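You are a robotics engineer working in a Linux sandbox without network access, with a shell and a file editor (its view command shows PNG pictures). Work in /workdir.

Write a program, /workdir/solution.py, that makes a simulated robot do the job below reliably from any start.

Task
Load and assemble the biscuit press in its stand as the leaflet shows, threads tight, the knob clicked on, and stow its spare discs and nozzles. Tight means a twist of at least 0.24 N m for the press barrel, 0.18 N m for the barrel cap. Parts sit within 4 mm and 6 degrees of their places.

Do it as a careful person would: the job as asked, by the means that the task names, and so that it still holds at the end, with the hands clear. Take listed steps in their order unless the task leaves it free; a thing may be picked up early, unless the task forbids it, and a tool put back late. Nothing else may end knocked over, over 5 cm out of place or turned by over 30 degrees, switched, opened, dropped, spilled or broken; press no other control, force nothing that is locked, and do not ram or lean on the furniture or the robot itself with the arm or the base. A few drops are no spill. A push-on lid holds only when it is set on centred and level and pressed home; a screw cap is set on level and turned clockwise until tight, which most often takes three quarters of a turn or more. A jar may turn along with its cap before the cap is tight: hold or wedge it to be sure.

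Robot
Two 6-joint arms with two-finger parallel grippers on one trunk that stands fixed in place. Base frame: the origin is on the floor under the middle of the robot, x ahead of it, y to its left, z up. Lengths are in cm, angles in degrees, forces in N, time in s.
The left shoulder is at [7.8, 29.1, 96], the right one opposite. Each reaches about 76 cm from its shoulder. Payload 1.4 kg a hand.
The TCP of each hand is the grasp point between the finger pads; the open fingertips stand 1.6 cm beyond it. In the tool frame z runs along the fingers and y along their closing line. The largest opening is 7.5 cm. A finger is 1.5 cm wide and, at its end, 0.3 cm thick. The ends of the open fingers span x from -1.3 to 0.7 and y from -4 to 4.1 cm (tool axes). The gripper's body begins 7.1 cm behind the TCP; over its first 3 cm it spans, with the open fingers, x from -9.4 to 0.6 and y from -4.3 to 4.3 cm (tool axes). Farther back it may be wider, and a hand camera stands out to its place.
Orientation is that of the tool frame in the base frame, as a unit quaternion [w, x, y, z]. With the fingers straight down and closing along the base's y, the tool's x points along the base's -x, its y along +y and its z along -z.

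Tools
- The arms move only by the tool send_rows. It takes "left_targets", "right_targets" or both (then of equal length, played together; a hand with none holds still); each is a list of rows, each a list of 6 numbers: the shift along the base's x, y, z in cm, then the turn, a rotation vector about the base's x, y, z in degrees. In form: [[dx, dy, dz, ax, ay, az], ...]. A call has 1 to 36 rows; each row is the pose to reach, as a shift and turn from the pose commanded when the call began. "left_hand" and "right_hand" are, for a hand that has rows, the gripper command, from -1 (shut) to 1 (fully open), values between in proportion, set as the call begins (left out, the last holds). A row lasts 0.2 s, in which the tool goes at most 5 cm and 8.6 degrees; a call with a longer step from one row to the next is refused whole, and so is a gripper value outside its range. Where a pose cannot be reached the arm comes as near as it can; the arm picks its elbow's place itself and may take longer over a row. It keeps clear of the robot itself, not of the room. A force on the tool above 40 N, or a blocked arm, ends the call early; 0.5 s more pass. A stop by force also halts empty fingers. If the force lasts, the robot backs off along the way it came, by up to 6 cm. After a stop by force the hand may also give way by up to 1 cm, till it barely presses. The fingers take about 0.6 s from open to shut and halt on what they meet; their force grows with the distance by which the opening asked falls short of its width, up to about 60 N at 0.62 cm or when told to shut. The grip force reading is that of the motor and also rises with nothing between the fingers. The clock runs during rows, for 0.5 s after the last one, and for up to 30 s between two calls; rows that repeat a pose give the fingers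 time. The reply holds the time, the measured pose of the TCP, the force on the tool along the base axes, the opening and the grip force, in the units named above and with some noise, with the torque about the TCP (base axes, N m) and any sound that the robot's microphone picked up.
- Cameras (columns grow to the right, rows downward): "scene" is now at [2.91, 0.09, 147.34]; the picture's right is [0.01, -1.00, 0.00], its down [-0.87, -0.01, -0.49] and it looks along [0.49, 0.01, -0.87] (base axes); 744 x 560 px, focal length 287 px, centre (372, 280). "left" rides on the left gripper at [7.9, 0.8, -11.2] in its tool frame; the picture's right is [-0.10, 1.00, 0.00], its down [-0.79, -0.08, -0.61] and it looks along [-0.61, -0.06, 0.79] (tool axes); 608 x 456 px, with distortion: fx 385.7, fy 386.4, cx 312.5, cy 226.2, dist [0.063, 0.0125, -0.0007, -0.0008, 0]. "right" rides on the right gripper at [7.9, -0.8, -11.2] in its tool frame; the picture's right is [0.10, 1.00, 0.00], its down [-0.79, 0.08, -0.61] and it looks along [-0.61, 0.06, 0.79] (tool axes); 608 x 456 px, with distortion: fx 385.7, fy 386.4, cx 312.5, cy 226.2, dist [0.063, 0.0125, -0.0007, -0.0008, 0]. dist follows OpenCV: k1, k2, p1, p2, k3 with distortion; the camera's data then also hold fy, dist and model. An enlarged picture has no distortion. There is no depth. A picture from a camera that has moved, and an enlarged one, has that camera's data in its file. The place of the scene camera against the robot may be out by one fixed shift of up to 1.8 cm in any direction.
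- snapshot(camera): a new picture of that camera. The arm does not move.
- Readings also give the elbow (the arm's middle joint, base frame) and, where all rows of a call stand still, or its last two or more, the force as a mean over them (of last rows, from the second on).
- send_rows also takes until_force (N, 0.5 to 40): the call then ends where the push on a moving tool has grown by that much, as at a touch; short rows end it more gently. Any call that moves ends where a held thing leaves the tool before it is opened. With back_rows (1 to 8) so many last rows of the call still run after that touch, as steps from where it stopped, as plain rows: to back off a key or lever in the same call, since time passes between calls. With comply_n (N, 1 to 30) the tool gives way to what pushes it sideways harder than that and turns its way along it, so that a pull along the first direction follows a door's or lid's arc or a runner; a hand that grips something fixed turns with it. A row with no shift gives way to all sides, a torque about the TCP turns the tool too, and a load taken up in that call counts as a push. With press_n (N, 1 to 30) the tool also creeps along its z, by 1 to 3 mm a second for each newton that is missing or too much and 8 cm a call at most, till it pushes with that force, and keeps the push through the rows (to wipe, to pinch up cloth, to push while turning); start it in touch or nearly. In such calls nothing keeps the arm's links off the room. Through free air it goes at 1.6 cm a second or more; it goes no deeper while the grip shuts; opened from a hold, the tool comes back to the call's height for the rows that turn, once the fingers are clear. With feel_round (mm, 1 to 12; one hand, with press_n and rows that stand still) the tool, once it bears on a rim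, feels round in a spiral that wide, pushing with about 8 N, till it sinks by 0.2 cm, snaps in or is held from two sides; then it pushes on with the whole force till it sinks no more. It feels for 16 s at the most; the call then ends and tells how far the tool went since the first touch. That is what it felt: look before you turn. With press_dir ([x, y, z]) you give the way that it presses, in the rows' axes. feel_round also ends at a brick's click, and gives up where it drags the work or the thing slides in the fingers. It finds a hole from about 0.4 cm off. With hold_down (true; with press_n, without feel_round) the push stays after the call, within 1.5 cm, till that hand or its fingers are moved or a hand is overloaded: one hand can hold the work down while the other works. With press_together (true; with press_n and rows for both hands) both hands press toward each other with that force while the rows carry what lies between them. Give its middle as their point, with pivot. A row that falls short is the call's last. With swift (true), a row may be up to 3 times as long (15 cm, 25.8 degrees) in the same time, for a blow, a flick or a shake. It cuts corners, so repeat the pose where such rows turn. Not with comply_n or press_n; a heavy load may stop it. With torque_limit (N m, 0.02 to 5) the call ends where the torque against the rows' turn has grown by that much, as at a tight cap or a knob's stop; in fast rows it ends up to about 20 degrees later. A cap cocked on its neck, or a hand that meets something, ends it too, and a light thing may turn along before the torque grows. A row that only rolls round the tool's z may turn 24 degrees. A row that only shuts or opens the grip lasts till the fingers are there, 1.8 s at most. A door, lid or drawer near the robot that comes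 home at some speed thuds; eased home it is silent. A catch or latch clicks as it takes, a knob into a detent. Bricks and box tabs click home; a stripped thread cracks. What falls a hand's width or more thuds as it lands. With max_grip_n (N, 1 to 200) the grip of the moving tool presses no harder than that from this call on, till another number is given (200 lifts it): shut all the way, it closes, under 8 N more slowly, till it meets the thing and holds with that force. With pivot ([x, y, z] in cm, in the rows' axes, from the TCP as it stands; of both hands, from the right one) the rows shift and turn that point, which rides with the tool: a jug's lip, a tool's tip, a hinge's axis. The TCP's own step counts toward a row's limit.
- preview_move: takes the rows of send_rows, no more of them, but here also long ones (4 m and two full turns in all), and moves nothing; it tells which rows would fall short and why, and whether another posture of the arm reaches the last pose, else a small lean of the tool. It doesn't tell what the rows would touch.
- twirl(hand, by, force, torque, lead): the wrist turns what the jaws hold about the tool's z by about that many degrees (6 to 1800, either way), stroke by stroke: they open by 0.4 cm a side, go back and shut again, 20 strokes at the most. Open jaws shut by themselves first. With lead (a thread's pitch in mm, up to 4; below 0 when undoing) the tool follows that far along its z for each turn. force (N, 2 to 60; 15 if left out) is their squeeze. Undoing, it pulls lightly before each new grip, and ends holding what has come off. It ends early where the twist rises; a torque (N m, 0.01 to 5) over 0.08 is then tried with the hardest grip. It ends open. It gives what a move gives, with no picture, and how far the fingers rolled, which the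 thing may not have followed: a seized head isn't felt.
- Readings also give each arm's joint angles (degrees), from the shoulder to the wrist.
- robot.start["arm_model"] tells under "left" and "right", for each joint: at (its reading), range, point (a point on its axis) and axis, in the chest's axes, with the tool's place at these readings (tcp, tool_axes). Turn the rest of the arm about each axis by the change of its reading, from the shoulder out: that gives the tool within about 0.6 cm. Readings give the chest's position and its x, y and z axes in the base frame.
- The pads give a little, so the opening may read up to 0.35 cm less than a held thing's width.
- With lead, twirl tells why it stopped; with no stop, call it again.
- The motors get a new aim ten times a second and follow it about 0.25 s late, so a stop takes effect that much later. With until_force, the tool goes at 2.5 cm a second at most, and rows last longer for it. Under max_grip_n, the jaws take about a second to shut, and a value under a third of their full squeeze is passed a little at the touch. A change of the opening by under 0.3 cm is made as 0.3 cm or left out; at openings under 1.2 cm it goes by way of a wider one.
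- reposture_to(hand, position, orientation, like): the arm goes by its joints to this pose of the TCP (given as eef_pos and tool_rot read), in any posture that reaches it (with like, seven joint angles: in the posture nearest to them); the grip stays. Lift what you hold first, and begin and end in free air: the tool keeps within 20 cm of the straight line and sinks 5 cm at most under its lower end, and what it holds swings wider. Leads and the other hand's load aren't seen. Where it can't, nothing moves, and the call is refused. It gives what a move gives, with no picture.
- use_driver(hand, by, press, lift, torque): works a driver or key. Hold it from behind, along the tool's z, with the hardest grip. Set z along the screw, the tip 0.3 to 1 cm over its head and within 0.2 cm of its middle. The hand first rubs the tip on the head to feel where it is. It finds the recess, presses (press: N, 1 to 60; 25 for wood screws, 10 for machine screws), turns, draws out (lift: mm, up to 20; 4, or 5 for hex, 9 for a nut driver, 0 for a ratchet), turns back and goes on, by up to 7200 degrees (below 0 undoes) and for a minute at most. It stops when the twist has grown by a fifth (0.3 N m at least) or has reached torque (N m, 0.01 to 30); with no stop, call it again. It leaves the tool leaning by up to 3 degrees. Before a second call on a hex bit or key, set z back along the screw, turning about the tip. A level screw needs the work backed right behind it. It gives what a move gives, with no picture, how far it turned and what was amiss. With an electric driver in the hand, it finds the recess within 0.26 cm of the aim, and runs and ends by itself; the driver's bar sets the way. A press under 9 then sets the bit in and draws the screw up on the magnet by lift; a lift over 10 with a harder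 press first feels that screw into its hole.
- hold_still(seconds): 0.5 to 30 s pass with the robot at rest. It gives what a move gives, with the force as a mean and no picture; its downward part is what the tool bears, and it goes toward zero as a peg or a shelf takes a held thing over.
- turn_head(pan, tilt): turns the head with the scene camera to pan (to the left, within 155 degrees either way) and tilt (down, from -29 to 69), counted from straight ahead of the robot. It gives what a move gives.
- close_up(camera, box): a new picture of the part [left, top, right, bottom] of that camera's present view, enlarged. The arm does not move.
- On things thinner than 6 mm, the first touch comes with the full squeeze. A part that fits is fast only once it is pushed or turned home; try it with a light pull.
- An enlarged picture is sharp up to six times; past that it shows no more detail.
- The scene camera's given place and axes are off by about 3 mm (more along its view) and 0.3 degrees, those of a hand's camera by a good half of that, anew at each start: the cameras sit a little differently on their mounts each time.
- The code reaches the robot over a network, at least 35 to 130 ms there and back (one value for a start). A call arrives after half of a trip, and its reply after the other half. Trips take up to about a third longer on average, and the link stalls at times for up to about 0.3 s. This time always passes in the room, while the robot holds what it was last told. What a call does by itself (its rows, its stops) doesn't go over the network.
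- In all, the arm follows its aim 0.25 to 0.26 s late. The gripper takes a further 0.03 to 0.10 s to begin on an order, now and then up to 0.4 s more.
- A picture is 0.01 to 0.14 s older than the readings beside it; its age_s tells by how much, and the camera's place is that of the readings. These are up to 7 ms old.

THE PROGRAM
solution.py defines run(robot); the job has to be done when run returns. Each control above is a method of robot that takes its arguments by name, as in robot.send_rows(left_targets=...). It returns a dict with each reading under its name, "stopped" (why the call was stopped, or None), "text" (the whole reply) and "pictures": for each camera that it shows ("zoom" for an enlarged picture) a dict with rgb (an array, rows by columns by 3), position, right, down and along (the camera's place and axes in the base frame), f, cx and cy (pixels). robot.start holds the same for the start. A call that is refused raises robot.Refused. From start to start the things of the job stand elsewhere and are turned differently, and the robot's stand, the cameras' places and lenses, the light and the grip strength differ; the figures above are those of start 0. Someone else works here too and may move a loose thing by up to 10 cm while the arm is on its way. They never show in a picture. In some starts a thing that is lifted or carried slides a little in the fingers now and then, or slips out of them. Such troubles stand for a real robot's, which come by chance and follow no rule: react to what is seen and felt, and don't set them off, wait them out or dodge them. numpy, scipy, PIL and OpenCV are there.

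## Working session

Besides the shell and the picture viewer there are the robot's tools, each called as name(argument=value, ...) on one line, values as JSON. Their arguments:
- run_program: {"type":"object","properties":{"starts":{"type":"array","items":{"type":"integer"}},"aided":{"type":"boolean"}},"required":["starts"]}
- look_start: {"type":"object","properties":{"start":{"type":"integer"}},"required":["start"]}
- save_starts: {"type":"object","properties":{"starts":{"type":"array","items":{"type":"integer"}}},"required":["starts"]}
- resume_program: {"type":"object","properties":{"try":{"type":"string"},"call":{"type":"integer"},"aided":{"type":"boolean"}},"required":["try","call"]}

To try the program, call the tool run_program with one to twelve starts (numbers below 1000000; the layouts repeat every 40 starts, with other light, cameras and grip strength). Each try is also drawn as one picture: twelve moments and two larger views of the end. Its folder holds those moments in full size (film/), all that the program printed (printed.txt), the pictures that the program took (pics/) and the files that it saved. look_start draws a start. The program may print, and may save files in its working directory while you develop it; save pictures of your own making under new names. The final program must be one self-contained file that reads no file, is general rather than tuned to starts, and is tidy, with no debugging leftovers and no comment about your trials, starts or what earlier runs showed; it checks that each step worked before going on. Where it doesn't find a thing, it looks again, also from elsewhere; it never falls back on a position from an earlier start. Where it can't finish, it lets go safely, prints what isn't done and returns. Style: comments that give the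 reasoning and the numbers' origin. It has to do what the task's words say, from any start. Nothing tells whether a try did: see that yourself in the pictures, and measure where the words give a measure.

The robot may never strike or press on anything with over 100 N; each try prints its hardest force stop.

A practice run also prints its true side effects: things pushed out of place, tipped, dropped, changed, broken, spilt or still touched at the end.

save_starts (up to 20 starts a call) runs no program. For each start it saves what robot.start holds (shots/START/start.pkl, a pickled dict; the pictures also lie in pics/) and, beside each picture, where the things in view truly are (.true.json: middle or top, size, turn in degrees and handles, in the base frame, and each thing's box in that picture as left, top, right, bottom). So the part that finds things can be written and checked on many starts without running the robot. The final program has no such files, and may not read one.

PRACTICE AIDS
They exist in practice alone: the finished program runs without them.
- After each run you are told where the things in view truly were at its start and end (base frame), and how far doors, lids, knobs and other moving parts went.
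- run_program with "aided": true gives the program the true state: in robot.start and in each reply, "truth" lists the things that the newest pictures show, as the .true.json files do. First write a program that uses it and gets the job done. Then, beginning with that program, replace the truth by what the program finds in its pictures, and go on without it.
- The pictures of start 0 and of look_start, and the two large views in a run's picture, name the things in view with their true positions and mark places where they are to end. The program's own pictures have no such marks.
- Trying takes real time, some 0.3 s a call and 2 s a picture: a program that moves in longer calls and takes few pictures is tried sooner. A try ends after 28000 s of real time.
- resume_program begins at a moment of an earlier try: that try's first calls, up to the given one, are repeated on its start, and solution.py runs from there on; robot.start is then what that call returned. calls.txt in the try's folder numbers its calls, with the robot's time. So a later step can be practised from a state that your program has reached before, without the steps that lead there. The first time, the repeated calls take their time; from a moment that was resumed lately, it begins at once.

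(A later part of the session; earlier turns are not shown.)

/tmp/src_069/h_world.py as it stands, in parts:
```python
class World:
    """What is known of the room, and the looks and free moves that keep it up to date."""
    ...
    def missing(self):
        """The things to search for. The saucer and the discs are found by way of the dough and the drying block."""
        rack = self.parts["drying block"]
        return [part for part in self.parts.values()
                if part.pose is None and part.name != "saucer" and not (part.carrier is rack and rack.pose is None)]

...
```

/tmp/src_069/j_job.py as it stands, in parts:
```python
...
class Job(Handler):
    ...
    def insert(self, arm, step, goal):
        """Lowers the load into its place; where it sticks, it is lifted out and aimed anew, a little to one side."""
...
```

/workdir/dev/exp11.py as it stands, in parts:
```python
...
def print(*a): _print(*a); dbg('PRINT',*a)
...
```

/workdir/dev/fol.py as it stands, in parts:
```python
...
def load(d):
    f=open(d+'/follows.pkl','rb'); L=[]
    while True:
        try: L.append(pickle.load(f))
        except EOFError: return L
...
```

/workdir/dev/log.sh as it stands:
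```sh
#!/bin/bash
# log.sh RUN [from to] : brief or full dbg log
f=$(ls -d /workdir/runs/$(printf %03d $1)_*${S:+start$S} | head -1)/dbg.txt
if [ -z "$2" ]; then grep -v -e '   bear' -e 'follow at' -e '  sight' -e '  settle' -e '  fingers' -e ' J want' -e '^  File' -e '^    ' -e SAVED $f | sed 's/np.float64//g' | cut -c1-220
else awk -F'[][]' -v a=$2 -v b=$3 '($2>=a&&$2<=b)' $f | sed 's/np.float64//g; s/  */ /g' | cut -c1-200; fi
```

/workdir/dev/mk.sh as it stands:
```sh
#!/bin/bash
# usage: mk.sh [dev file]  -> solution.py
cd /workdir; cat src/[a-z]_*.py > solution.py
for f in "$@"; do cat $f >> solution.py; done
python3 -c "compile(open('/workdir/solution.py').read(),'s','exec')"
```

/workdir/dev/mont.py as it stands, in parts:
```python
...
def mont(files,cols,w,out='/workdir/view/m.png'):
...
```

View /workdir/runs/069_start63/film.png

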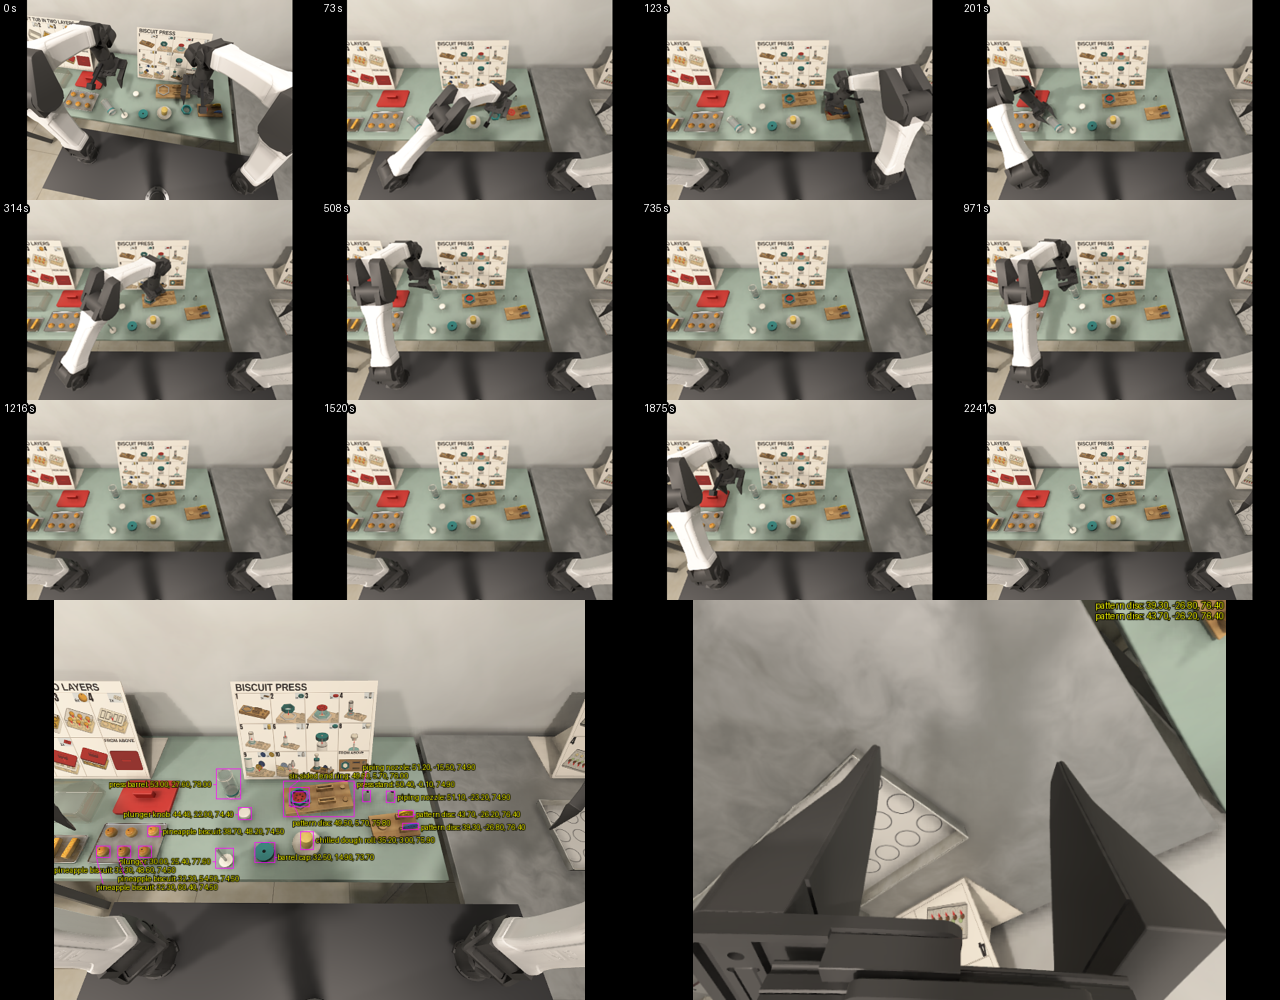

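```bash
cd /workdir; ls runs/069_start63/pics | grep png | tr '\n' ' ' | sed 's/.png//g' | cut -c1-2500; cat dev/v.py dev/mont.py
```

```text
000_left 000_right 000_scene 007_scene 008_zoom 009_zoom 010_zoom 011_zoom 014_left 016_left 020_right 023_right 031_left 034_left 042_left 045_left 054_left 057_left 066_right 070_right 075_right 081_right 087_right 094_right 105_right 112_left 116_left 129_left 144_left 147_left 154_left 160_left 162_left 173_left 184_left 199_left 209_left 218_left 226_left 239_left 250_left 259_left 272_left 276_left 290_zoom 291_zoom 292_zoom 293_zoom 299_left 301_left 303_left 306_left 308_left 310_left 313_left 315_left 317_left 319_left 321_left 324_left 326_left 330_right 333_right 336_left 338_left 341_left 343_left 345_left 349_right 351_right 353_right 357_left 359_left 362_right 366_left 369_right 372_left 376_right 379_left 381_left 383_left 387_right 391_zoom 392_zoom 393_zoom 394_zoom 399_left 401_left 403_left 405_left 407_left 410_left 412_left 414_left 417_right 419_right 422_left 425_left 427_left 429_left 431_left 435_right 437_right 439_right 442_left 444_left 447_left 450_right 452_right 455_left 458_right 462_left 464_left 466_left 469_right 472_left 477_zoom 478_zoom 479_zoom 480_zoom 484_left 486_left 490_right 492_right 495_left 497_left 499_left 501_left 504_left 507_right 509_right 511_right 514_left 516_left 518_left 522_right 524_right 527_left 529_left 531_left 534_right 539_zoom 540_zoom 541_zoom 542_zoom 546_right 548_right 551_left 553_left 556_left 558_left 560_left 563_right 565_right 567_right 571_left 573_left 576_right 578_right 581_left 583_left 586_right 590_left 592_left 594_left 597_right 601_zoom 602_zoom 603_zoom 604_zoom 608_right 610_right 614_left 616_left 618_left 620_left 622_left 625_right 627_right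 630_right 633_left 635_left 637_left 640_right 643_left 646_right 649_left 652_left 655_right 658_left 
# v.py RUN START COLS WIDTH [png|jpg] ranges... -> view/m.png
import sys,glob
sys.path.insert(0,'/workdir/dev')
from mont import mont
d=glob.glob(f'/workdir/runs/{int(sys.argv[1]):03d}_start{sys.argv[2]}')[0]
fs=sorted(glob.glob(d+'/ov/*.'+sys.argv[5]))
fs=[f for f in fs if any(int(a.split('-')[0])<=int(f.split('/')[-1][:4])<=int(a.split('-')[-1]) for a in sys.argv[6:])]
mont(fs,int(sys.argv[3]),int(sys.argv[4]))
import sys,cv2,numpy as np,glob
def mont(files,cols,w,out='/workdir/view/m.png'):
    ims=[]
    for f in files:
        im=cv2.imread(f) if isinstance(f,str) else np.ascontiguousarray(f[...,::-1])
        im=cv2.resize(im,(w,w*3//4),interpolation=cv2.INTER_AREA)
        if isinstance(f,str): cv2.putText(im,f.split('/')[-1][:-4],(3,12),0,0.45,(0,255,255),1)
        ims.append(im)
    while len(ims)%cols: ims.append(np.zeros_like(ims[0]))
    cv2.imwrite(out,np.vstack([np.hstack(ims[i:i+cols]) for i in range(0,len(ims),cols)]))
if __name__=='__main__':
    d=glob.glob(f'/workdir/runs/{int(sys.argv[1]):03d}_*')[0]
    fs=[sorted(glob.glob(f'{d}/pics/{int(n):03d}_*.png'))[-1] for n in sys.argv[4:]]
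    mont(fs,int(sys.argv[2]),int(sys.argv[3]))
```

```bash
cd /workdir; python3 - <<'EOF'
import sys,glob
sys.path.insert(0,'dev')
from mont import mont
d='runs/069_start63/pics/'
mont([glob.glob(d+f'{n:03d}_*.png')[0] for n in (129,147,154,162,173,184,218,272,276,299,301,303)],3,600)
EOF
```

```text
(no output)
```

View /workdir/view/m.png

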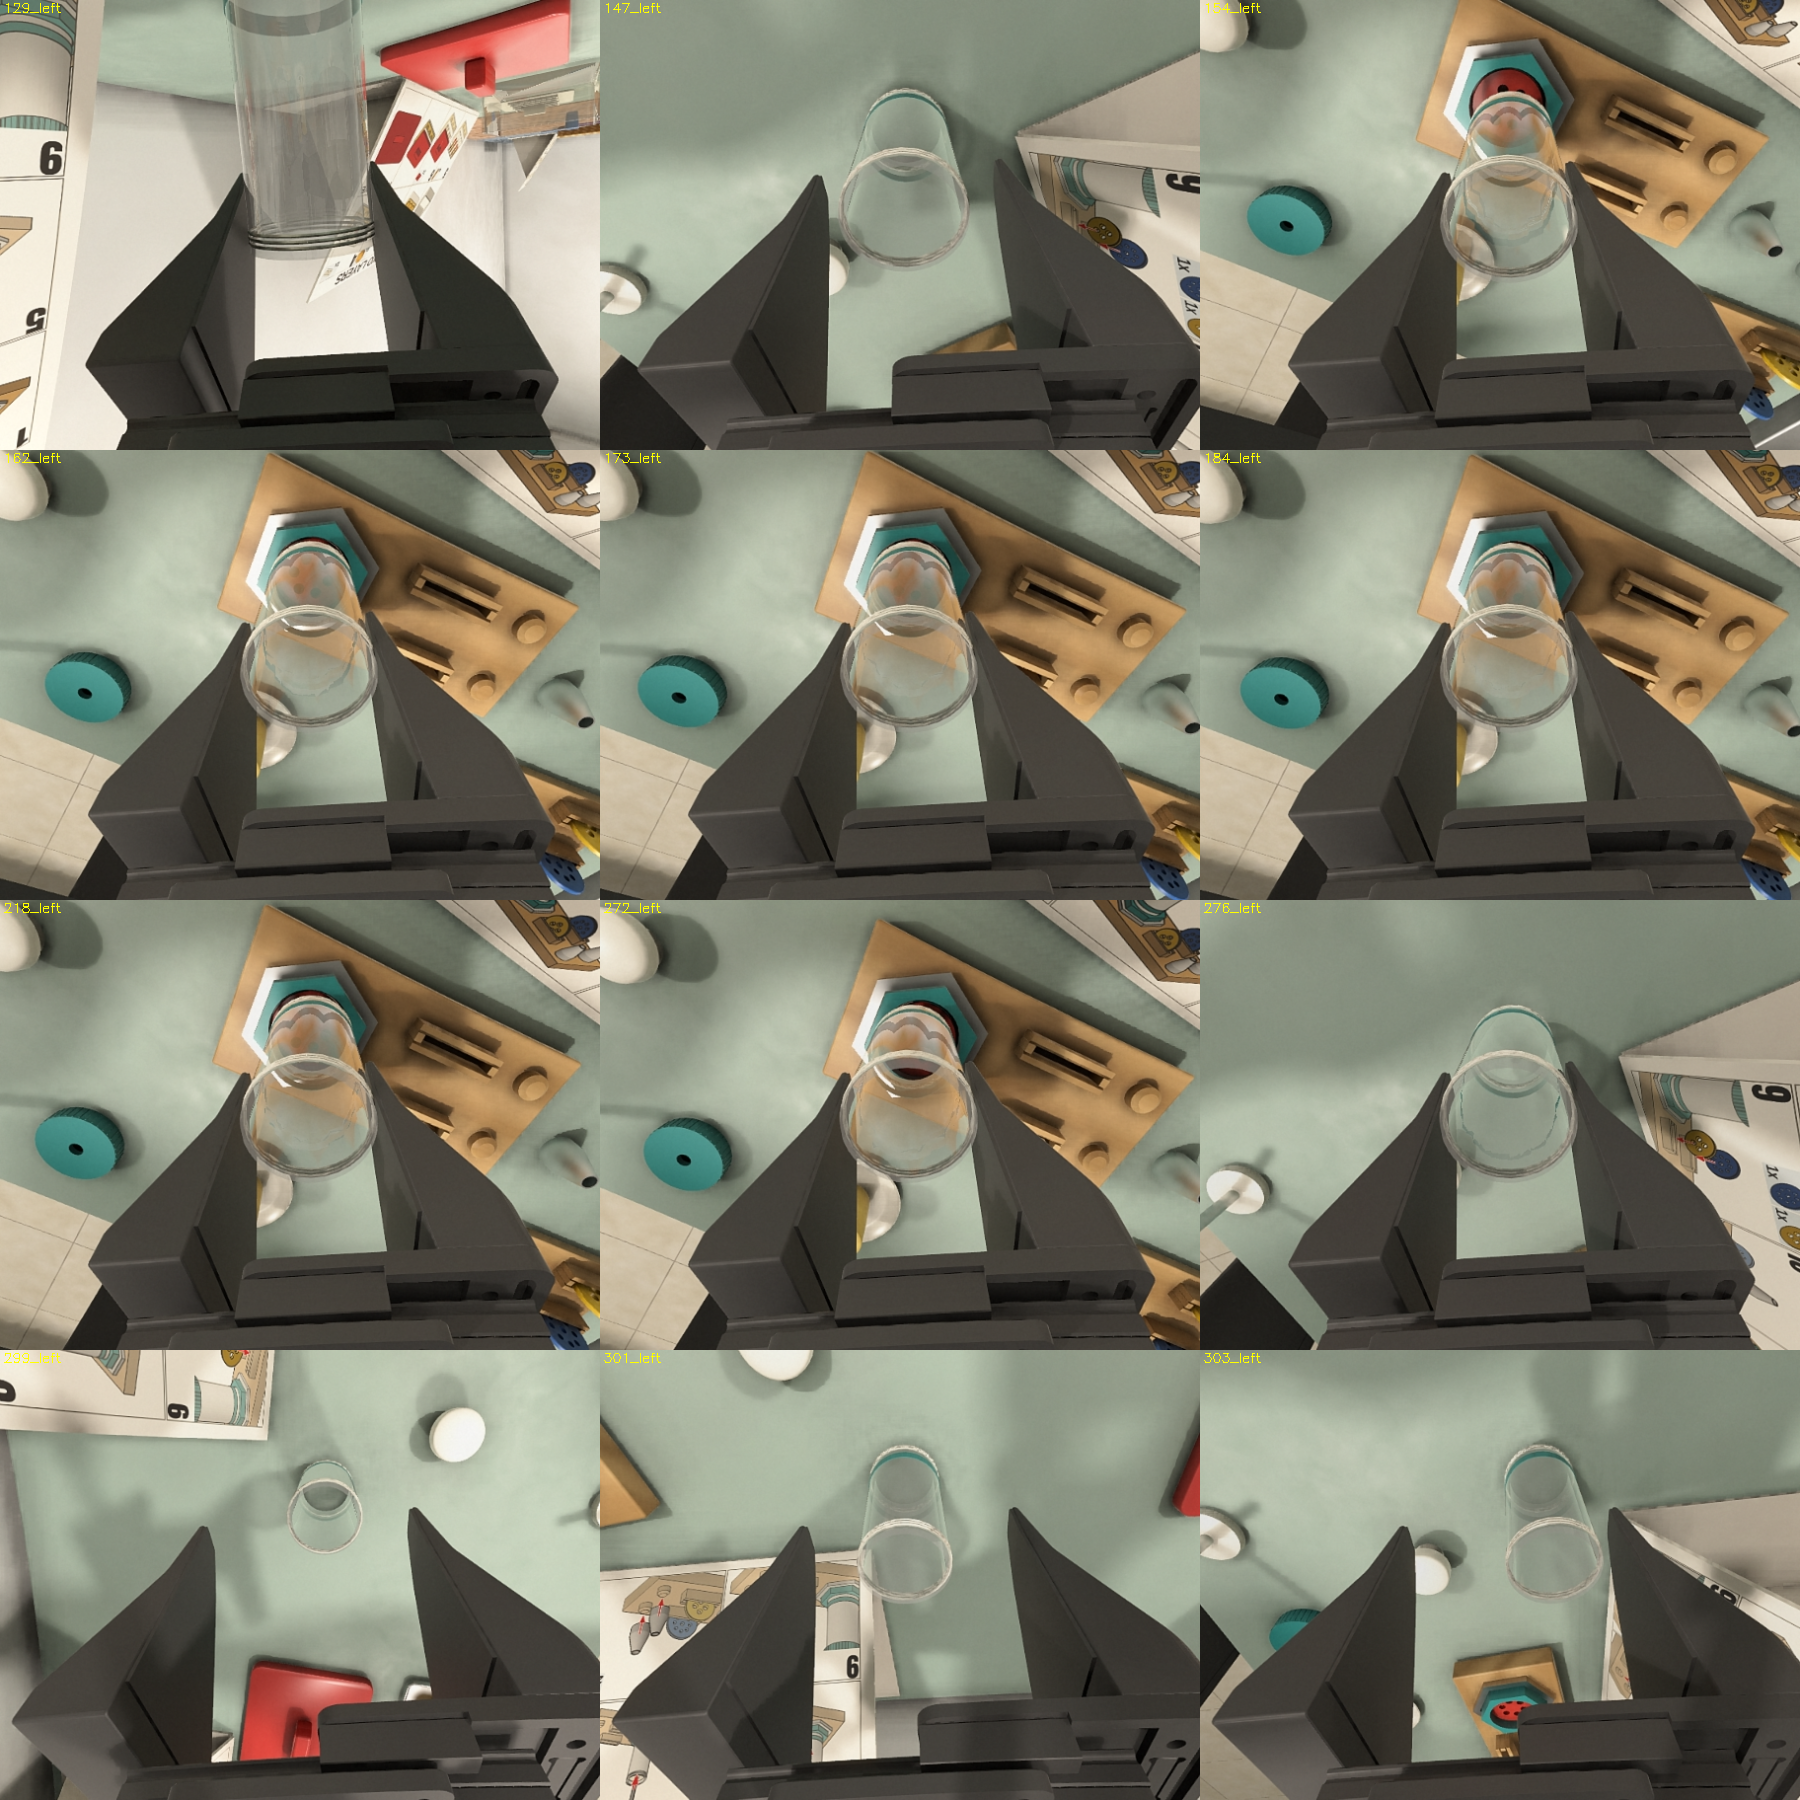

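```bash
cd /workdir; cat > dev/quit.py <<'EOF'

# no long searches while developing
_sw=World.sweep; SW=[0]
def sw(self):
    SW[0]+=1
    if any(p.laid_out is None and p.carrier is None for p in self.missing()): raise RuntimeError('long search')
    return _sw(self)
World.sweep=sw
EOF
echo 'del STEPS[3:]' > dev/exp25.py; dev/mk.sh dev/dbg.py dev/exp11.py dev/quit.py dev/exp25.py
```

```text
(no output)
```

run_program(starts=[63], aided=true)

```text
start 63: the program ran to its end; ended at 388 s after 202 calls; force stops 0; side effects: none; picture: runs/070_start63/film.png
truly, at the start (base frame, cm): press stand middle [50.4, -0.1, 74.9], turned -82.0 degrees; six-sided end ring middle [39.3, -9.7, 73.8], turned 6.0 degrees; pattern disc middle [40.6, -19.2, 75.4], turned -82.0 degrees; pattern disc middle [43.7, -26.2, 76.4], turned -82.0 degrees; pattern disc middle [39.3, -26.8, 76.4], turned -82.0 degrees; chilled dough roll middle [35.2, 3.0, 75.9], turned 95.0 degrees; plunger middle [30.0, 25.4, 77.6], turned -105.0 degrees; piping nozzle middle [51.2, -15.5, 74.9], turned 172.0 degrees; press barrel middle [33.0, 35.5, 75.3], turned 49.0 degrees; barrel cap middle [32.5, 14.9, 73.7], turned -157.0 degrees; plunger knob middle [44.4, 22.0, 74.4], turned -32.0 degrees; saucer middle [35.2, 3.0, 73.6], turned 95.0 degrees; drying block middle [41.1, -23.0, 74.4], turned -82.0 degrees; pineapple biscuit middle [38.2, 48.6, 74.5], turned 170.0 degrees; pineapple biscuit middle [32.3, 48.6, 74.5], turned -70.0 degrees; pineapple biscuit middle [38.2, 54.5, 74.5], turned 130.0 degrees
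truly, at the end (base frame, cm): press stand middle [50.4, -0.1, 74.9], turned -82.0 degrees; six-sided end ring middle [49.5, 5.7, 76.0], turned 37.0 degrees; pattern disc middle [49.5, 5.7, 75.8], turned -133.0 degrees; pattern disc middle [43.7, -26.2, 76.4], turned -82.0 degrees; pattern disc middle [39.3, -26.8, 76.4], turned -82.0 degrees; chilled dough roll middle [35.2, 3.0, 75.9], turned 95.0 degrees; plunger middle [30.0, 25.4, 77.6], turned -105.0 degrees; piping nozzle middle [51.2, -15.5, 74.9], turned 172.0 degrees; piping nozzle middle [51.1, -23.2, 74.9], turned 90.0 degrees; press barrel middle [49.5, 5.7, 81.5], turned -52.0 degrees; barrel cap middle [32.5, 14.9, 73.7], turned -157.0 degrees; plunger knob middle [44.4, 22.0, 74.4], turned -32.0 degrees; leaflet middle [68.2, 3.8, 86.3], turned -89.0 degrees; saucer middle [35.2, 3.0, 73.6], turned 95.0 degrees; drying block middle [41.1, -23.0, 74.4], turned -82.0 degrees
At the barrel: the left hand does not get where it should.
At the barrel: the left arm cannot reach that far.
At the barrel: the left arm cannot reach that far.
At the barrel: the left arm cannot reach that far.
At the barrel: the left arm cannot reach that far.
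At the barrel: the left arm cannot reach that far.
The hands are not clear: the left arm cannot reach that far.
Not done: barrel.
```

```bash
cd /workdir; S=63 dev/log.sh 70 100 210 | cut -c1-200 | grep -v 'follow at' | head -110
```

```text
[102] sight_load barrel True sc 0.37 0.37/0.36 col 0.46 seen 36 cam [-0. 0. -0. -0. 0. 0.] body [ 0.13 0.08 0.46 1.31 -0.68 0.01]
[105] settle 3 calls, miss [-0.05 0.13 -0.12] [-0.3 -0.02 0.2 ]
[110] lower 0.5310894249614364 0.0s
[111] fingers 6.040000000000001 -> 6.03 0.1
[113] fingers 6.4 -> 6.44 0.1
[115] sight barrel True sc 0.40 0.40/0.41 col 0.53 seen 57 cam [-0.09 0.07 0.25 -0.22 -0.44 0.01] body [-0.15 0.04 -0.01 0.18 0.31 -0.48]
[117] settle 2 calls, miss [-0.08 0.1 0.06] [-0.06 -0.15 0.33]
[119] sight barrel True sc 0.44 0.44/0.44 col 0.59 seen 68 cam [-0.02 0.03 0.09 0.03 -0.03 0. ] body [ 0.02 -0.1 -0.01 -0.02 0.03 0.87]
[121] settle 2 calls, miss [0.02 0.01 0.12] [0.53 0.02 0.6 ]
[122] fingers 0.0 -> 4.37 26.3
[123] take ('left', (0.4), 'tilt', (8.0)) 4.8s
[125] sight stand True sc 0.71 0.71/0.71 col 0.92 seen 154 cam [-0.01 0.02 -0.31 -0.49 0.4 -0.08] body [ 0.03 0.02 0. 0. -0. 0.04]
[125] sight ring True sc 0.41 0.41/0.40 col 0.72 seen 23 cam [ 0.03 -0.04 -0. -0.01 -0.01 0.02] body [-0.01 0.01 0. -0.03 -0.01 -0.06]
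[125] sight_load barrel True sc 0.34 0.34/0.34 col 0.54 seen 66 cam [-0. 0. -0. 0. 0. -0.] body [ 0.05 0.01 0.02 -0.21 -0.03 0.01]
[130] settle 5 calls, miss [-0.05 0.01 -0.21] [-0.26 0.31 0.2 ]
[131] sight stand True sc 0.67 0.67/0.66 col 0.91 seen 152 cam [ 0.05 0.09 -0.12 -0.01 0.21 0.03] body [ 0.02 -0.12 0. 0. -0. -0.08]
[131] sight ring True sc 0.36 0.36/0.36 col 0.77 seen 19 cam [ 0.01 -0.02 -0. -0.01 -0. 0.03] body [-0.01 0.02 0. -0.01 -0.01 -0.07]
[131] sight_load barrel True sc 0.36 0.36/0.35 col 0.56 seen 66 cam [-0. 0. 0. 0. 0. -0.] body [ 0.01 -0.02 -0.01 -0.06 -0.13 0. ]
[133] settle 2 calls, miss [ 0.02 -0.03 0.02] [ 0.17 -0.04 -0.04]
[134] sight stand True sc 0.71 0.71/0.71 col 0.92 seen 153 cam [ 0.02 0.03 0.03 -0.17 0.08 -0.03] body [ 0.03 0.07 -0. 0. -0. 0.06]
[134] sight_load barrel True sc 0.36 0.36/0.35 col 0.56 seen 66 cam [ 0. 0. 0. -0. -0. -0.] body [-0. -0. -0.01 -0. 0.02 0.01]
[134] gauge barrel True sc 0.36 load [-5.76 -0.06 4.92] d ring[49.5, 5.7, 76.0]y38t0 barrel[49.4, 5.6, 83.2]y-152t1 el cap[32.5, 14.9, 73.7]y-157t0
[135] settle 1 calls, miss [ 0. 0.06 -0.14] [0.16 0.12 0.13]
[143] lower 0.724492368435449 0.1s
[150] settle 7 calls, miss [ 0.04 -0.03 0.12] [-0.06 -0.08 0. ]
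[151] sight stand True sc 0.62 0.62/0.62 col 0.92 seen 142 cam [ 0.01 0. 0. 0.03 -0.03 0. ] body [-0.03 -0.02 0. -0. 0. 0.04]
[151] sight_load barrel True sc 0.38 0.38/0.39 col 0.53 seen 65 cam [ 0. 0. -0. 0. -0. 0.] body [-0.08 -0.04 -0. -0.26 0.57 0.01]
[151] gauge barrel True sc 0.38 load [-5.83 0.04 3.71] d ring[49.5, 5.8, 76.3]y38t0 barrel[49.5, 5.7, 81.9]y-152t0 el cap[32.5, 14.9, 73.7]y-157t0
[154] lower 0.21579328031562284 0.0s
[155] fingers 5.2 -> 5.17 0.2
[157] sight stand True sc 0.75 0.75/0.75 col 0.91 seen 145 cam [ 0.01 0.02 -0.11 -0.14 0.12 0. ] body [ 0.01 0.01 0. 0. -0. -0.02]
[157] sight barrel True sc 0.27 0.27/0.27 col 0.42 seen 52 cam [-0. -0.01 0. 0. -0. 0. ] body [ 0.03 0.1 -0.03 -0.61 0.74 -0.14]
[157] seated? barrel (array([ 0.14, 0.19, -0.03]), (1.0)) 
[157] turning_range ('left', (15.000000000427692), 130.0) 0.0s
[158] fingers 5.6000000000000005 -> 5.57 0.0
[160] sight stand True sc 0.85 0.85/0.85 col 0.87 seen 27 cam [-0.08 -0.09 0.01 -0.03 -0.41 0.03] body [ 0.01 0.03 -0. -0. 0. -0.06]
[161] settle 1 calls, miss [ 0.06 -0.11 -0.14] [-0.24 0.13 -0.11]
[163] sight stand True sc 0.80 0.80/0.80 col 0.94 seen 75 cam [-0.22 -0.02 -0.05 0.04 -0.6 -0.12] body [ 0.04 0.02 -0. -0. 0. 0.13]
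[166] settle 3 calls, miss [-0.03 -0.08 0.02] [-0.11 -0.01 -0.2 ]
[167] fingers 0 -> 4.32 42.6
[169] bear 12.0 z 85.44 lag 0.07 F [-6. 2.5 11.4] M [-0.02 -0.33 0.05]
[169] stroke (130.0, (-0.020000000000000004)) 0.0s
[171] fingers 5.6000000000000005 -> 5.63 0.1
[173] sight stand True sc 0.79 0.79/0.79 col 0.94 seen 74 cam [ 0. 0.06 -0.02 0.03 -0.2 0.06] body [-0.05 -0.09 -0. 0. 0. -0.14]
[177] settle 4 calls, miss [ 0.01 -0.08 0.01] [-0.15 -0.01 -0. ]
[178] fingers 0 -> 4.35 40.7
[180] bear 12.0 z 85.44 lag -0.16 F [-6.2 2.4 11.2] M [-0.01 -0.32 0.07]
[180] stroke (130.0, (0.010000000000000002)) 0.0s
[182] fingers 5.6000000000000005 -> 5.66 0.0
[184] sight stand True sc 0.82 0.82/0.81 col 0.95 seen 76 cam [-0.04 -0. -0.02 -0.02 -0.03 -0.01] body [ 0.05 0.01 0. 0. 0. -0.01]
[192] PRINT At the barrel: the left hand does not get where it should.
[195] PRINT At the barrel: the left arm cannot reach that far.
[196] PRINT At the barrel: the left arm cannot reach that far.
[197] PRINT At the barrel: the left arm cannot reach that far.
[198] PRINT At the barrel: the left arm cannot reach that far.
[199] PRINT At the barrel: the left arm cannot reach that far.
[200] PRINT The hands are not clear: the left arm cannot reach that far.
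[200] PRINT Not done: barrel.
[200] TIMES {'reposture_to': [9.0, 3.0], 'send_rows': [154.0, 196.0], 'turn_head': [1.0, 1.0], 'snapshot': [32.0, 25.0], 'close_up': [4.0, 2.0]} cpu 34 wall 260
```

```bash
cd /workdir; grep -n -E '^ *(17[0-9]|18[0-9]|19[0-9]) ' runs/070_start63/calls.txt | cut -c1-260 | head -30; python3 - <<'EOF'
import pickle,numpy as np
np.set_printoptions(precision=1,suppress=True,linewidth=200)
f=open('runs/070_start63/follows.pkl','rb')
while True:
    try: d=pickle.load(f)
    except EOFError: break
    if d['c']>=158: print(d['c'],d['arm'],'q0',d['q0'],'want',d['path'][-1],'miss',d['path'][-1]-d['q'],'F',d['F'])
EOF
```

```text
170:170 327.9 s send_rows
171:171 329.3 s send_rows
172:172 334.4 s send_rows
173:173 334.5 s snapshot
174:174 336.3 s send_rows
175:175 337.9 s send_rows
176:176 339.4 s send_rows
177:177 341.2 s send_rows
178:178 343.6 s send_rows
179:179 352.6 s send_rows
180:180 355.0 s send_rows
181:181 356.2 s send_rows
182:182 357.7 s send_rows
183:183 362.9 s send_rows
184:184 362.9 s snapshot
185:185 364.7 s send_rows
186:186 366.3 s send_rows
187:187 367.9 s send_rows
188:188 369.5 s send_rows
189:189 371.2 s send_rows
190:190 372.7 s send_rows
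191:191 374.3 s send_rows
192:192 375.1 s reposture_to
193:193 376.5 s send_rows
194:194 378.7 s send_rows
195:195 380.7 s send_rows
196:196 382.1 s send_rows
197:197 383.4 s send_rows
198:198 384.8 s send_rows
199:199 386.2 s send_rows
159 left q0 [  36.6   52.5   49.1   77.8   99.9 -107.2] want [ 30.6  61.2  29.9  84.6 106.8  66.9] miss [0.1 0.7 0.4 0.2 0.1 0.4] F [ 2.  -0.7  0.8]
161 left q0 [ 30.5  60.5  29.5  84.4 106.7  66.5] want [ 30.3  59.8  37.8  78.5 106.1  66.5] miss [-0.   0.5 -0.6  0.1 -0.3 -0.1] F [ 0.7 -1.4  0.8]
162 left q0 [ 30.3  59.3  38.4  78.4 106.4  66.6] want [ 30.3  59.1  43.7  73.3 106.1  66.5] miss [-0.   0.4  0.3 -0.1  0.   0.2] F [ 2.2 -1.5  0. ]
164 left q0 [ 30.3  58.7  43.4  73.4 106.1  66.3] want [ 30.1  60.4  41.3  74.9 105.8  66.6] miss [ 0.1  0.1 -0.8  0.4  0.1 -0.3] F [-4.8  2.5 -1.4]
165 left q0 [ 30.   60.3  42.1  74.5 105.7  66.9] want [ 30.1  60.4  41.3  74.9 105.8  66.6] miss [ 0.1  0.1 -0.3 -0.  -0.2 -0. ] F [-1.4  0.7 -1.3]
166 left q0 [ 30.   60.3  41.6  74.9 106.   66.6] want [ 30.   60.3  41.6  74.6 105.6  66.6] miss [ 0.  -0.2  0.5 -0.4 -0.3 -0.1] F [-3.2  2.1 -0.6]
172 left q0 [ 29.2  60.1  41.9  73.5  78.3 -62.9] want [ 30.1  60.4  41.3  74.9 105.8  66.6] miss [ 0.3  0.3 -0.4  0.2 -0.1  0.2] F [-1.4  1.2 -0.2]
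174 left q0 [ 29.8  60.1  41.7  74.7 105.9  66.4] want [ 30.2  60.7  40.6  75.3 105.7  66.5] miss [ 0.1  0.5 -0.8  0.2 -0.1 -0.4] F [ 3.  -2.1  0.5]
175 left q0 [ 30.1  60.2  41.4  75.1 105.8  66.9] want [ 30.1  60.2  41.4  74.8 105.4  66.9] miss [ 0.   0.   0.   1.  -0.  -0.1] F [ 1.9 -0.7 -0.4]
176 left q0 [ 30.1  60.2  41.4  73.8 105.4  67. ] want [ 30.2  60.7  40.6  75.3 105.7  66.5] miss [ 0.1 -0.2 -0.3 -0.  -0.   0.1] F [ 1.8 -1.  -0.1]
177 left q0 [ 30.1  60.9  40.9  75.3 105.7  66.4] want [ 30.2  60.7  40.6  75.3 105.7  66.5] miss [ 0.   0.  -0.1 -0.  -0.1  0. ] F [ 0.3  0.  -0.4]
183 left q0 [ 29.3  60.8  40.5  74.3  78.9 -62.7] want [ 30.2  60.7  40.6  75.3 105.7  66.5] miss [ 0.  -0.2  0.5 -0.  -0.   0.2] F [-0.2 -0.4 -0.1]
185 left q0 [ 30.2  60.9  40.1  75.3 105.7  66.3] want [ 30.2  60.9  40.1  75.5 105.8  66.3] miss [ 0.1 -0.1  0.2 -0.1 -0.   0.1] F [-1.4  0.9 -0.5]
186 left q0 [ 30.1  61.   39.9  75.6 105.8  66.2] want [ 30.1  61.   39.9  75.6 105.5  66.2] miss [-0.1  0.   0.   0.   0.2 -0.1] F [-1.   0.6 -0.8]
187 left q0 [ 30.2  61.   39.9  75.6 105.3  66.3] want [ 30.2  61.   39.9  75.7 105.8  66.3] miss [ 0.  -0.1  0.3 -0.9 -0.1 -0. ] F [-1.4  0.6 -0.3]
188 left q0 [ 30.2  61.1  39.6  76.6 105.9  66.3] want [ 30.2  61.   40.   75.6 105.7  66.5] miss [-0.1 -0.2  0.5 -0.5 -0.1 -0.2] F [-2.6  2.1 -0.2]
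189 left q0 [ 30.3  61.2  39.5  76.1 105.8  66.7] want [ 30.3  61.2  39.5  76.  106.1  66.7] miss [ 0.   0.1  0.1  0.3 -0.  -0.1] F [-2.   0.3 -0.6]
190 left q0 [ 30.3  61.1  39.4  75.7 106.1  66.8] want [ 30.2  61.   40.   75.6 105.7  66.5] miss [-0.   0.1  0.3  0.1 -0.  -0. ] F [ 1.1 -1.   0.8]
191 left q0 [ 30.2  60.9  39.7  75.5 105.7  66.5] want [ 30.2  61.   40.   75.6 105.7  66.5] miss [-0.  -1.3  0.4 -0.5 -0.   0.1] F [ 0.   0.6 -0.9]
194 left q0 [ 30.2  62.1  39.9  75.9 105.7  66.5] want [ 30.2  63.1  33.3  81.4 105.7  66.5] miss [ 0.  -0.3  0.1  0.5  0.   0.1] F [-1.   1.4 -1.1]
195 left q0 [ 30.2  63.4  33.2  80.9 105.7  66.4] want [ 30.2  68.2  19.1  90.2 105.7  66.4] miss [-0.   1.8 -4.8  3.   0.   0. ] F [-1.7  1.2 -0.9]
```

```bash
cd /workdir; python3 - <<'EOF'
import sys,glob,cv2,numpy as np
ims=[]
fs=[glob.glob(f'runs/069_start63/pics/{n:03d}_*.png')[0] for n in (162,173,184,199,209,218,226,239,250,259)]+[f'runs/070_start63/ov/0{n}.png' for n in (134,151)]
for f in fs:
    im=cv2.resize(cv2.imread(f)[40:175,230:410],None,fx=2.5,fy=2.5,interpolation=cv2.INTER_CUBIC); cv2.putText(im,f[-12:-4],(3,14),0,0.5,(0,255,255),1); ims.append(im)
cv2.imwrite('view/m.png',np.vstack([np.hstack(ims[i:i+4]) for i in (0,4,8)]))
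EOF
sed -n 110,181p src/f_plan.py
```

```text
        cost, fine = np.full(len(q), np.inf), slack.min(1) > 3
        if fine.any():
            gap = self.clearance(arm, q[fine], balls, bodies)
            low = apply(poses.reshape(-1, 4, 4)[fine], HAND_BALLS[:, :3])[..., 2] - HAND_BALLS[:, 3] - self.table
            cost[fine] = (np.where(gap > 0, 0, np.inf) + (np.clip(1 - gap / margin, 0, 1)) ** 2
                          + np.clip(1 - low.min(1) / 4, 0, 1) * 2      # things of other jobs are up to 4 cm high
                          + (np.clip(1 - slack[fine] / (15, 15, 30, 12, 15, 15), 0, 1) ** 2).sum(1) * 2)
        return cost.reshape(poses.shape[:-2])

    def route(self, arm, goal, balls, bodies):
        """Joint angles that lead to goal clear of the room: straight, or over one or two points higher up."""
        start, scale = arm.joints, np.array([1, 1, 0.8, 0.5, 0.4, 0.25])
        at_ends = self.clearance(arm, np.array([start, goal]), balls, bodies)

        def passable(points):
            q = np.vstack([np.linspace(a, b, int(np.abs((b - a) * scale).max() / 1.5) + 2) for a, b in zip(points, points[1:])])
            way = np.r_[0, np.cumsum(norm(np.diff(arm.chain(q)[2][:, :3, 3], axis=0), axis=1))]
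            needed = np.minimum(1.5, np.minimum(at_ends[0] + 0.25 * way, at_ends[1] + 0.25 * (way[-1] - way)) - 0.2)
            return (self.clearance(arm, q, balls, bodies) > needed).all()

        if passable([start, goal]):
            return [goal]
        random = np.random.default_rng(0)
        for size in (0.5, 1, 2):
            shares = random.uniform(-0.1, 1.1, (60, 1)).clip(0, 1)
            vias = start + shares * (goal - start) + size * random.normal((0, -10, -2, 4, 0, 0), (7, 8, 10, 12, 8, 14), (60, 6))
            vias = np.vstack([vias] + [arm.solve(lifted(arm.tool(q), size * h)) for q in (start, goal) for h in (4, 7, 10)])
            vias = vias[((vias > LOWEST + (2, 2, 22, 2, 2, 2)) & (vias < HIGHEST - 2)).all(1)]
            vias = vias[self.clearance(arm, vias, balls, bodies) > 1.5] if len(vias) else vias
            firsts = [v for v in vias if passable([start, v, v])]
            options = [[v] for v in firsts] + [[v, w] for v in firsts[-12:] for w in vias[-12:]]
            options.sort(key=lambda o: norm(np.diff([start, *o, goal], axis=0) * scale, axis=1).sum() + 10 * len(o))
            for option in options:
                if passable([start, *option, goal]):
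                    return [*option, goal]
        return None


def rim_grips(part, tilt, anywhere=False):
    """Tool poses in a part's frame that close across its axis, tilted about the closing line by up to so
    many degrees from straight down its axis. Returns them, a cost that prefers deep grips, and the opening."""
    R = about(2, 90) @ about(1, np.arange(-tilt, tilt + 1, 7.5)) @ DOWN        # closing along x, across the ring's flats
    grips, costs = [], []
    for height in part.grips if anywhere else [part.grip]:
        for share in (1, 0.6, 0.3) if part.reach > 0.5 else (1,):
            # The pads widen backward, so the middle of a deep grip lies behind the TCP.
            grips.append(pose(Z * height + R @ (np.array([0.3, 0, 1]) * part.reach * share - TIP), R))
            costs.append(np.full(len(R), 3 * (1 - share) + (height != part.grip)))
    return np.concatenate(grips), np.concatenate(costs), part.width


def flat_grips(disc):
    """Tool poses in a disc's frame that take it by its rim off a flat top, with the fingertips' lowest corners on that top."""
    tilts = np.arange(-45, 46, 7.5)
    R = about(2, 90) @ about(1, tilts) @ DOWN
    corners = apply(pose(R=R), TIP_CORNERS)
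    # The less the fingers tilt, the more of their ends' width is low enough to touch the rim.
    shift = np.clip(np.abs(tilts) / 45, 0, 1)[:, None] * 0.8 * (corners[np.arange(len(R)), corners[..., 2].argmin(1)] - R @ TIP) + R @ TIP
    shift[:, 2] = corners[..., 2].min(1) - 0.08
    return pose(-shift, R), (tilts / 30) ** 2, disc.width


def face_grips(disc):
    """Tool poses in a disc's frame that pinch it by its faces, the tips 0.3 cm short of its centre."""
    R = np.array([about(1, -90) @ about(2, turn) for turn in (90, -90)])
    return pose(Z * disc.grip - R @ (TIP + 0.3 * Z), R), np.zeros(2), disc.height


def likenesses(part):
    """The turns after which a part is the same: about its axis and, if it is two-sided, end over end."""
    spins = upright((0, 0, 0), np.arange(0, 360, part.period or 10))
    return np.concatenate([spins, spins @ part.end_over_end]) if part.two_sided else spins
```

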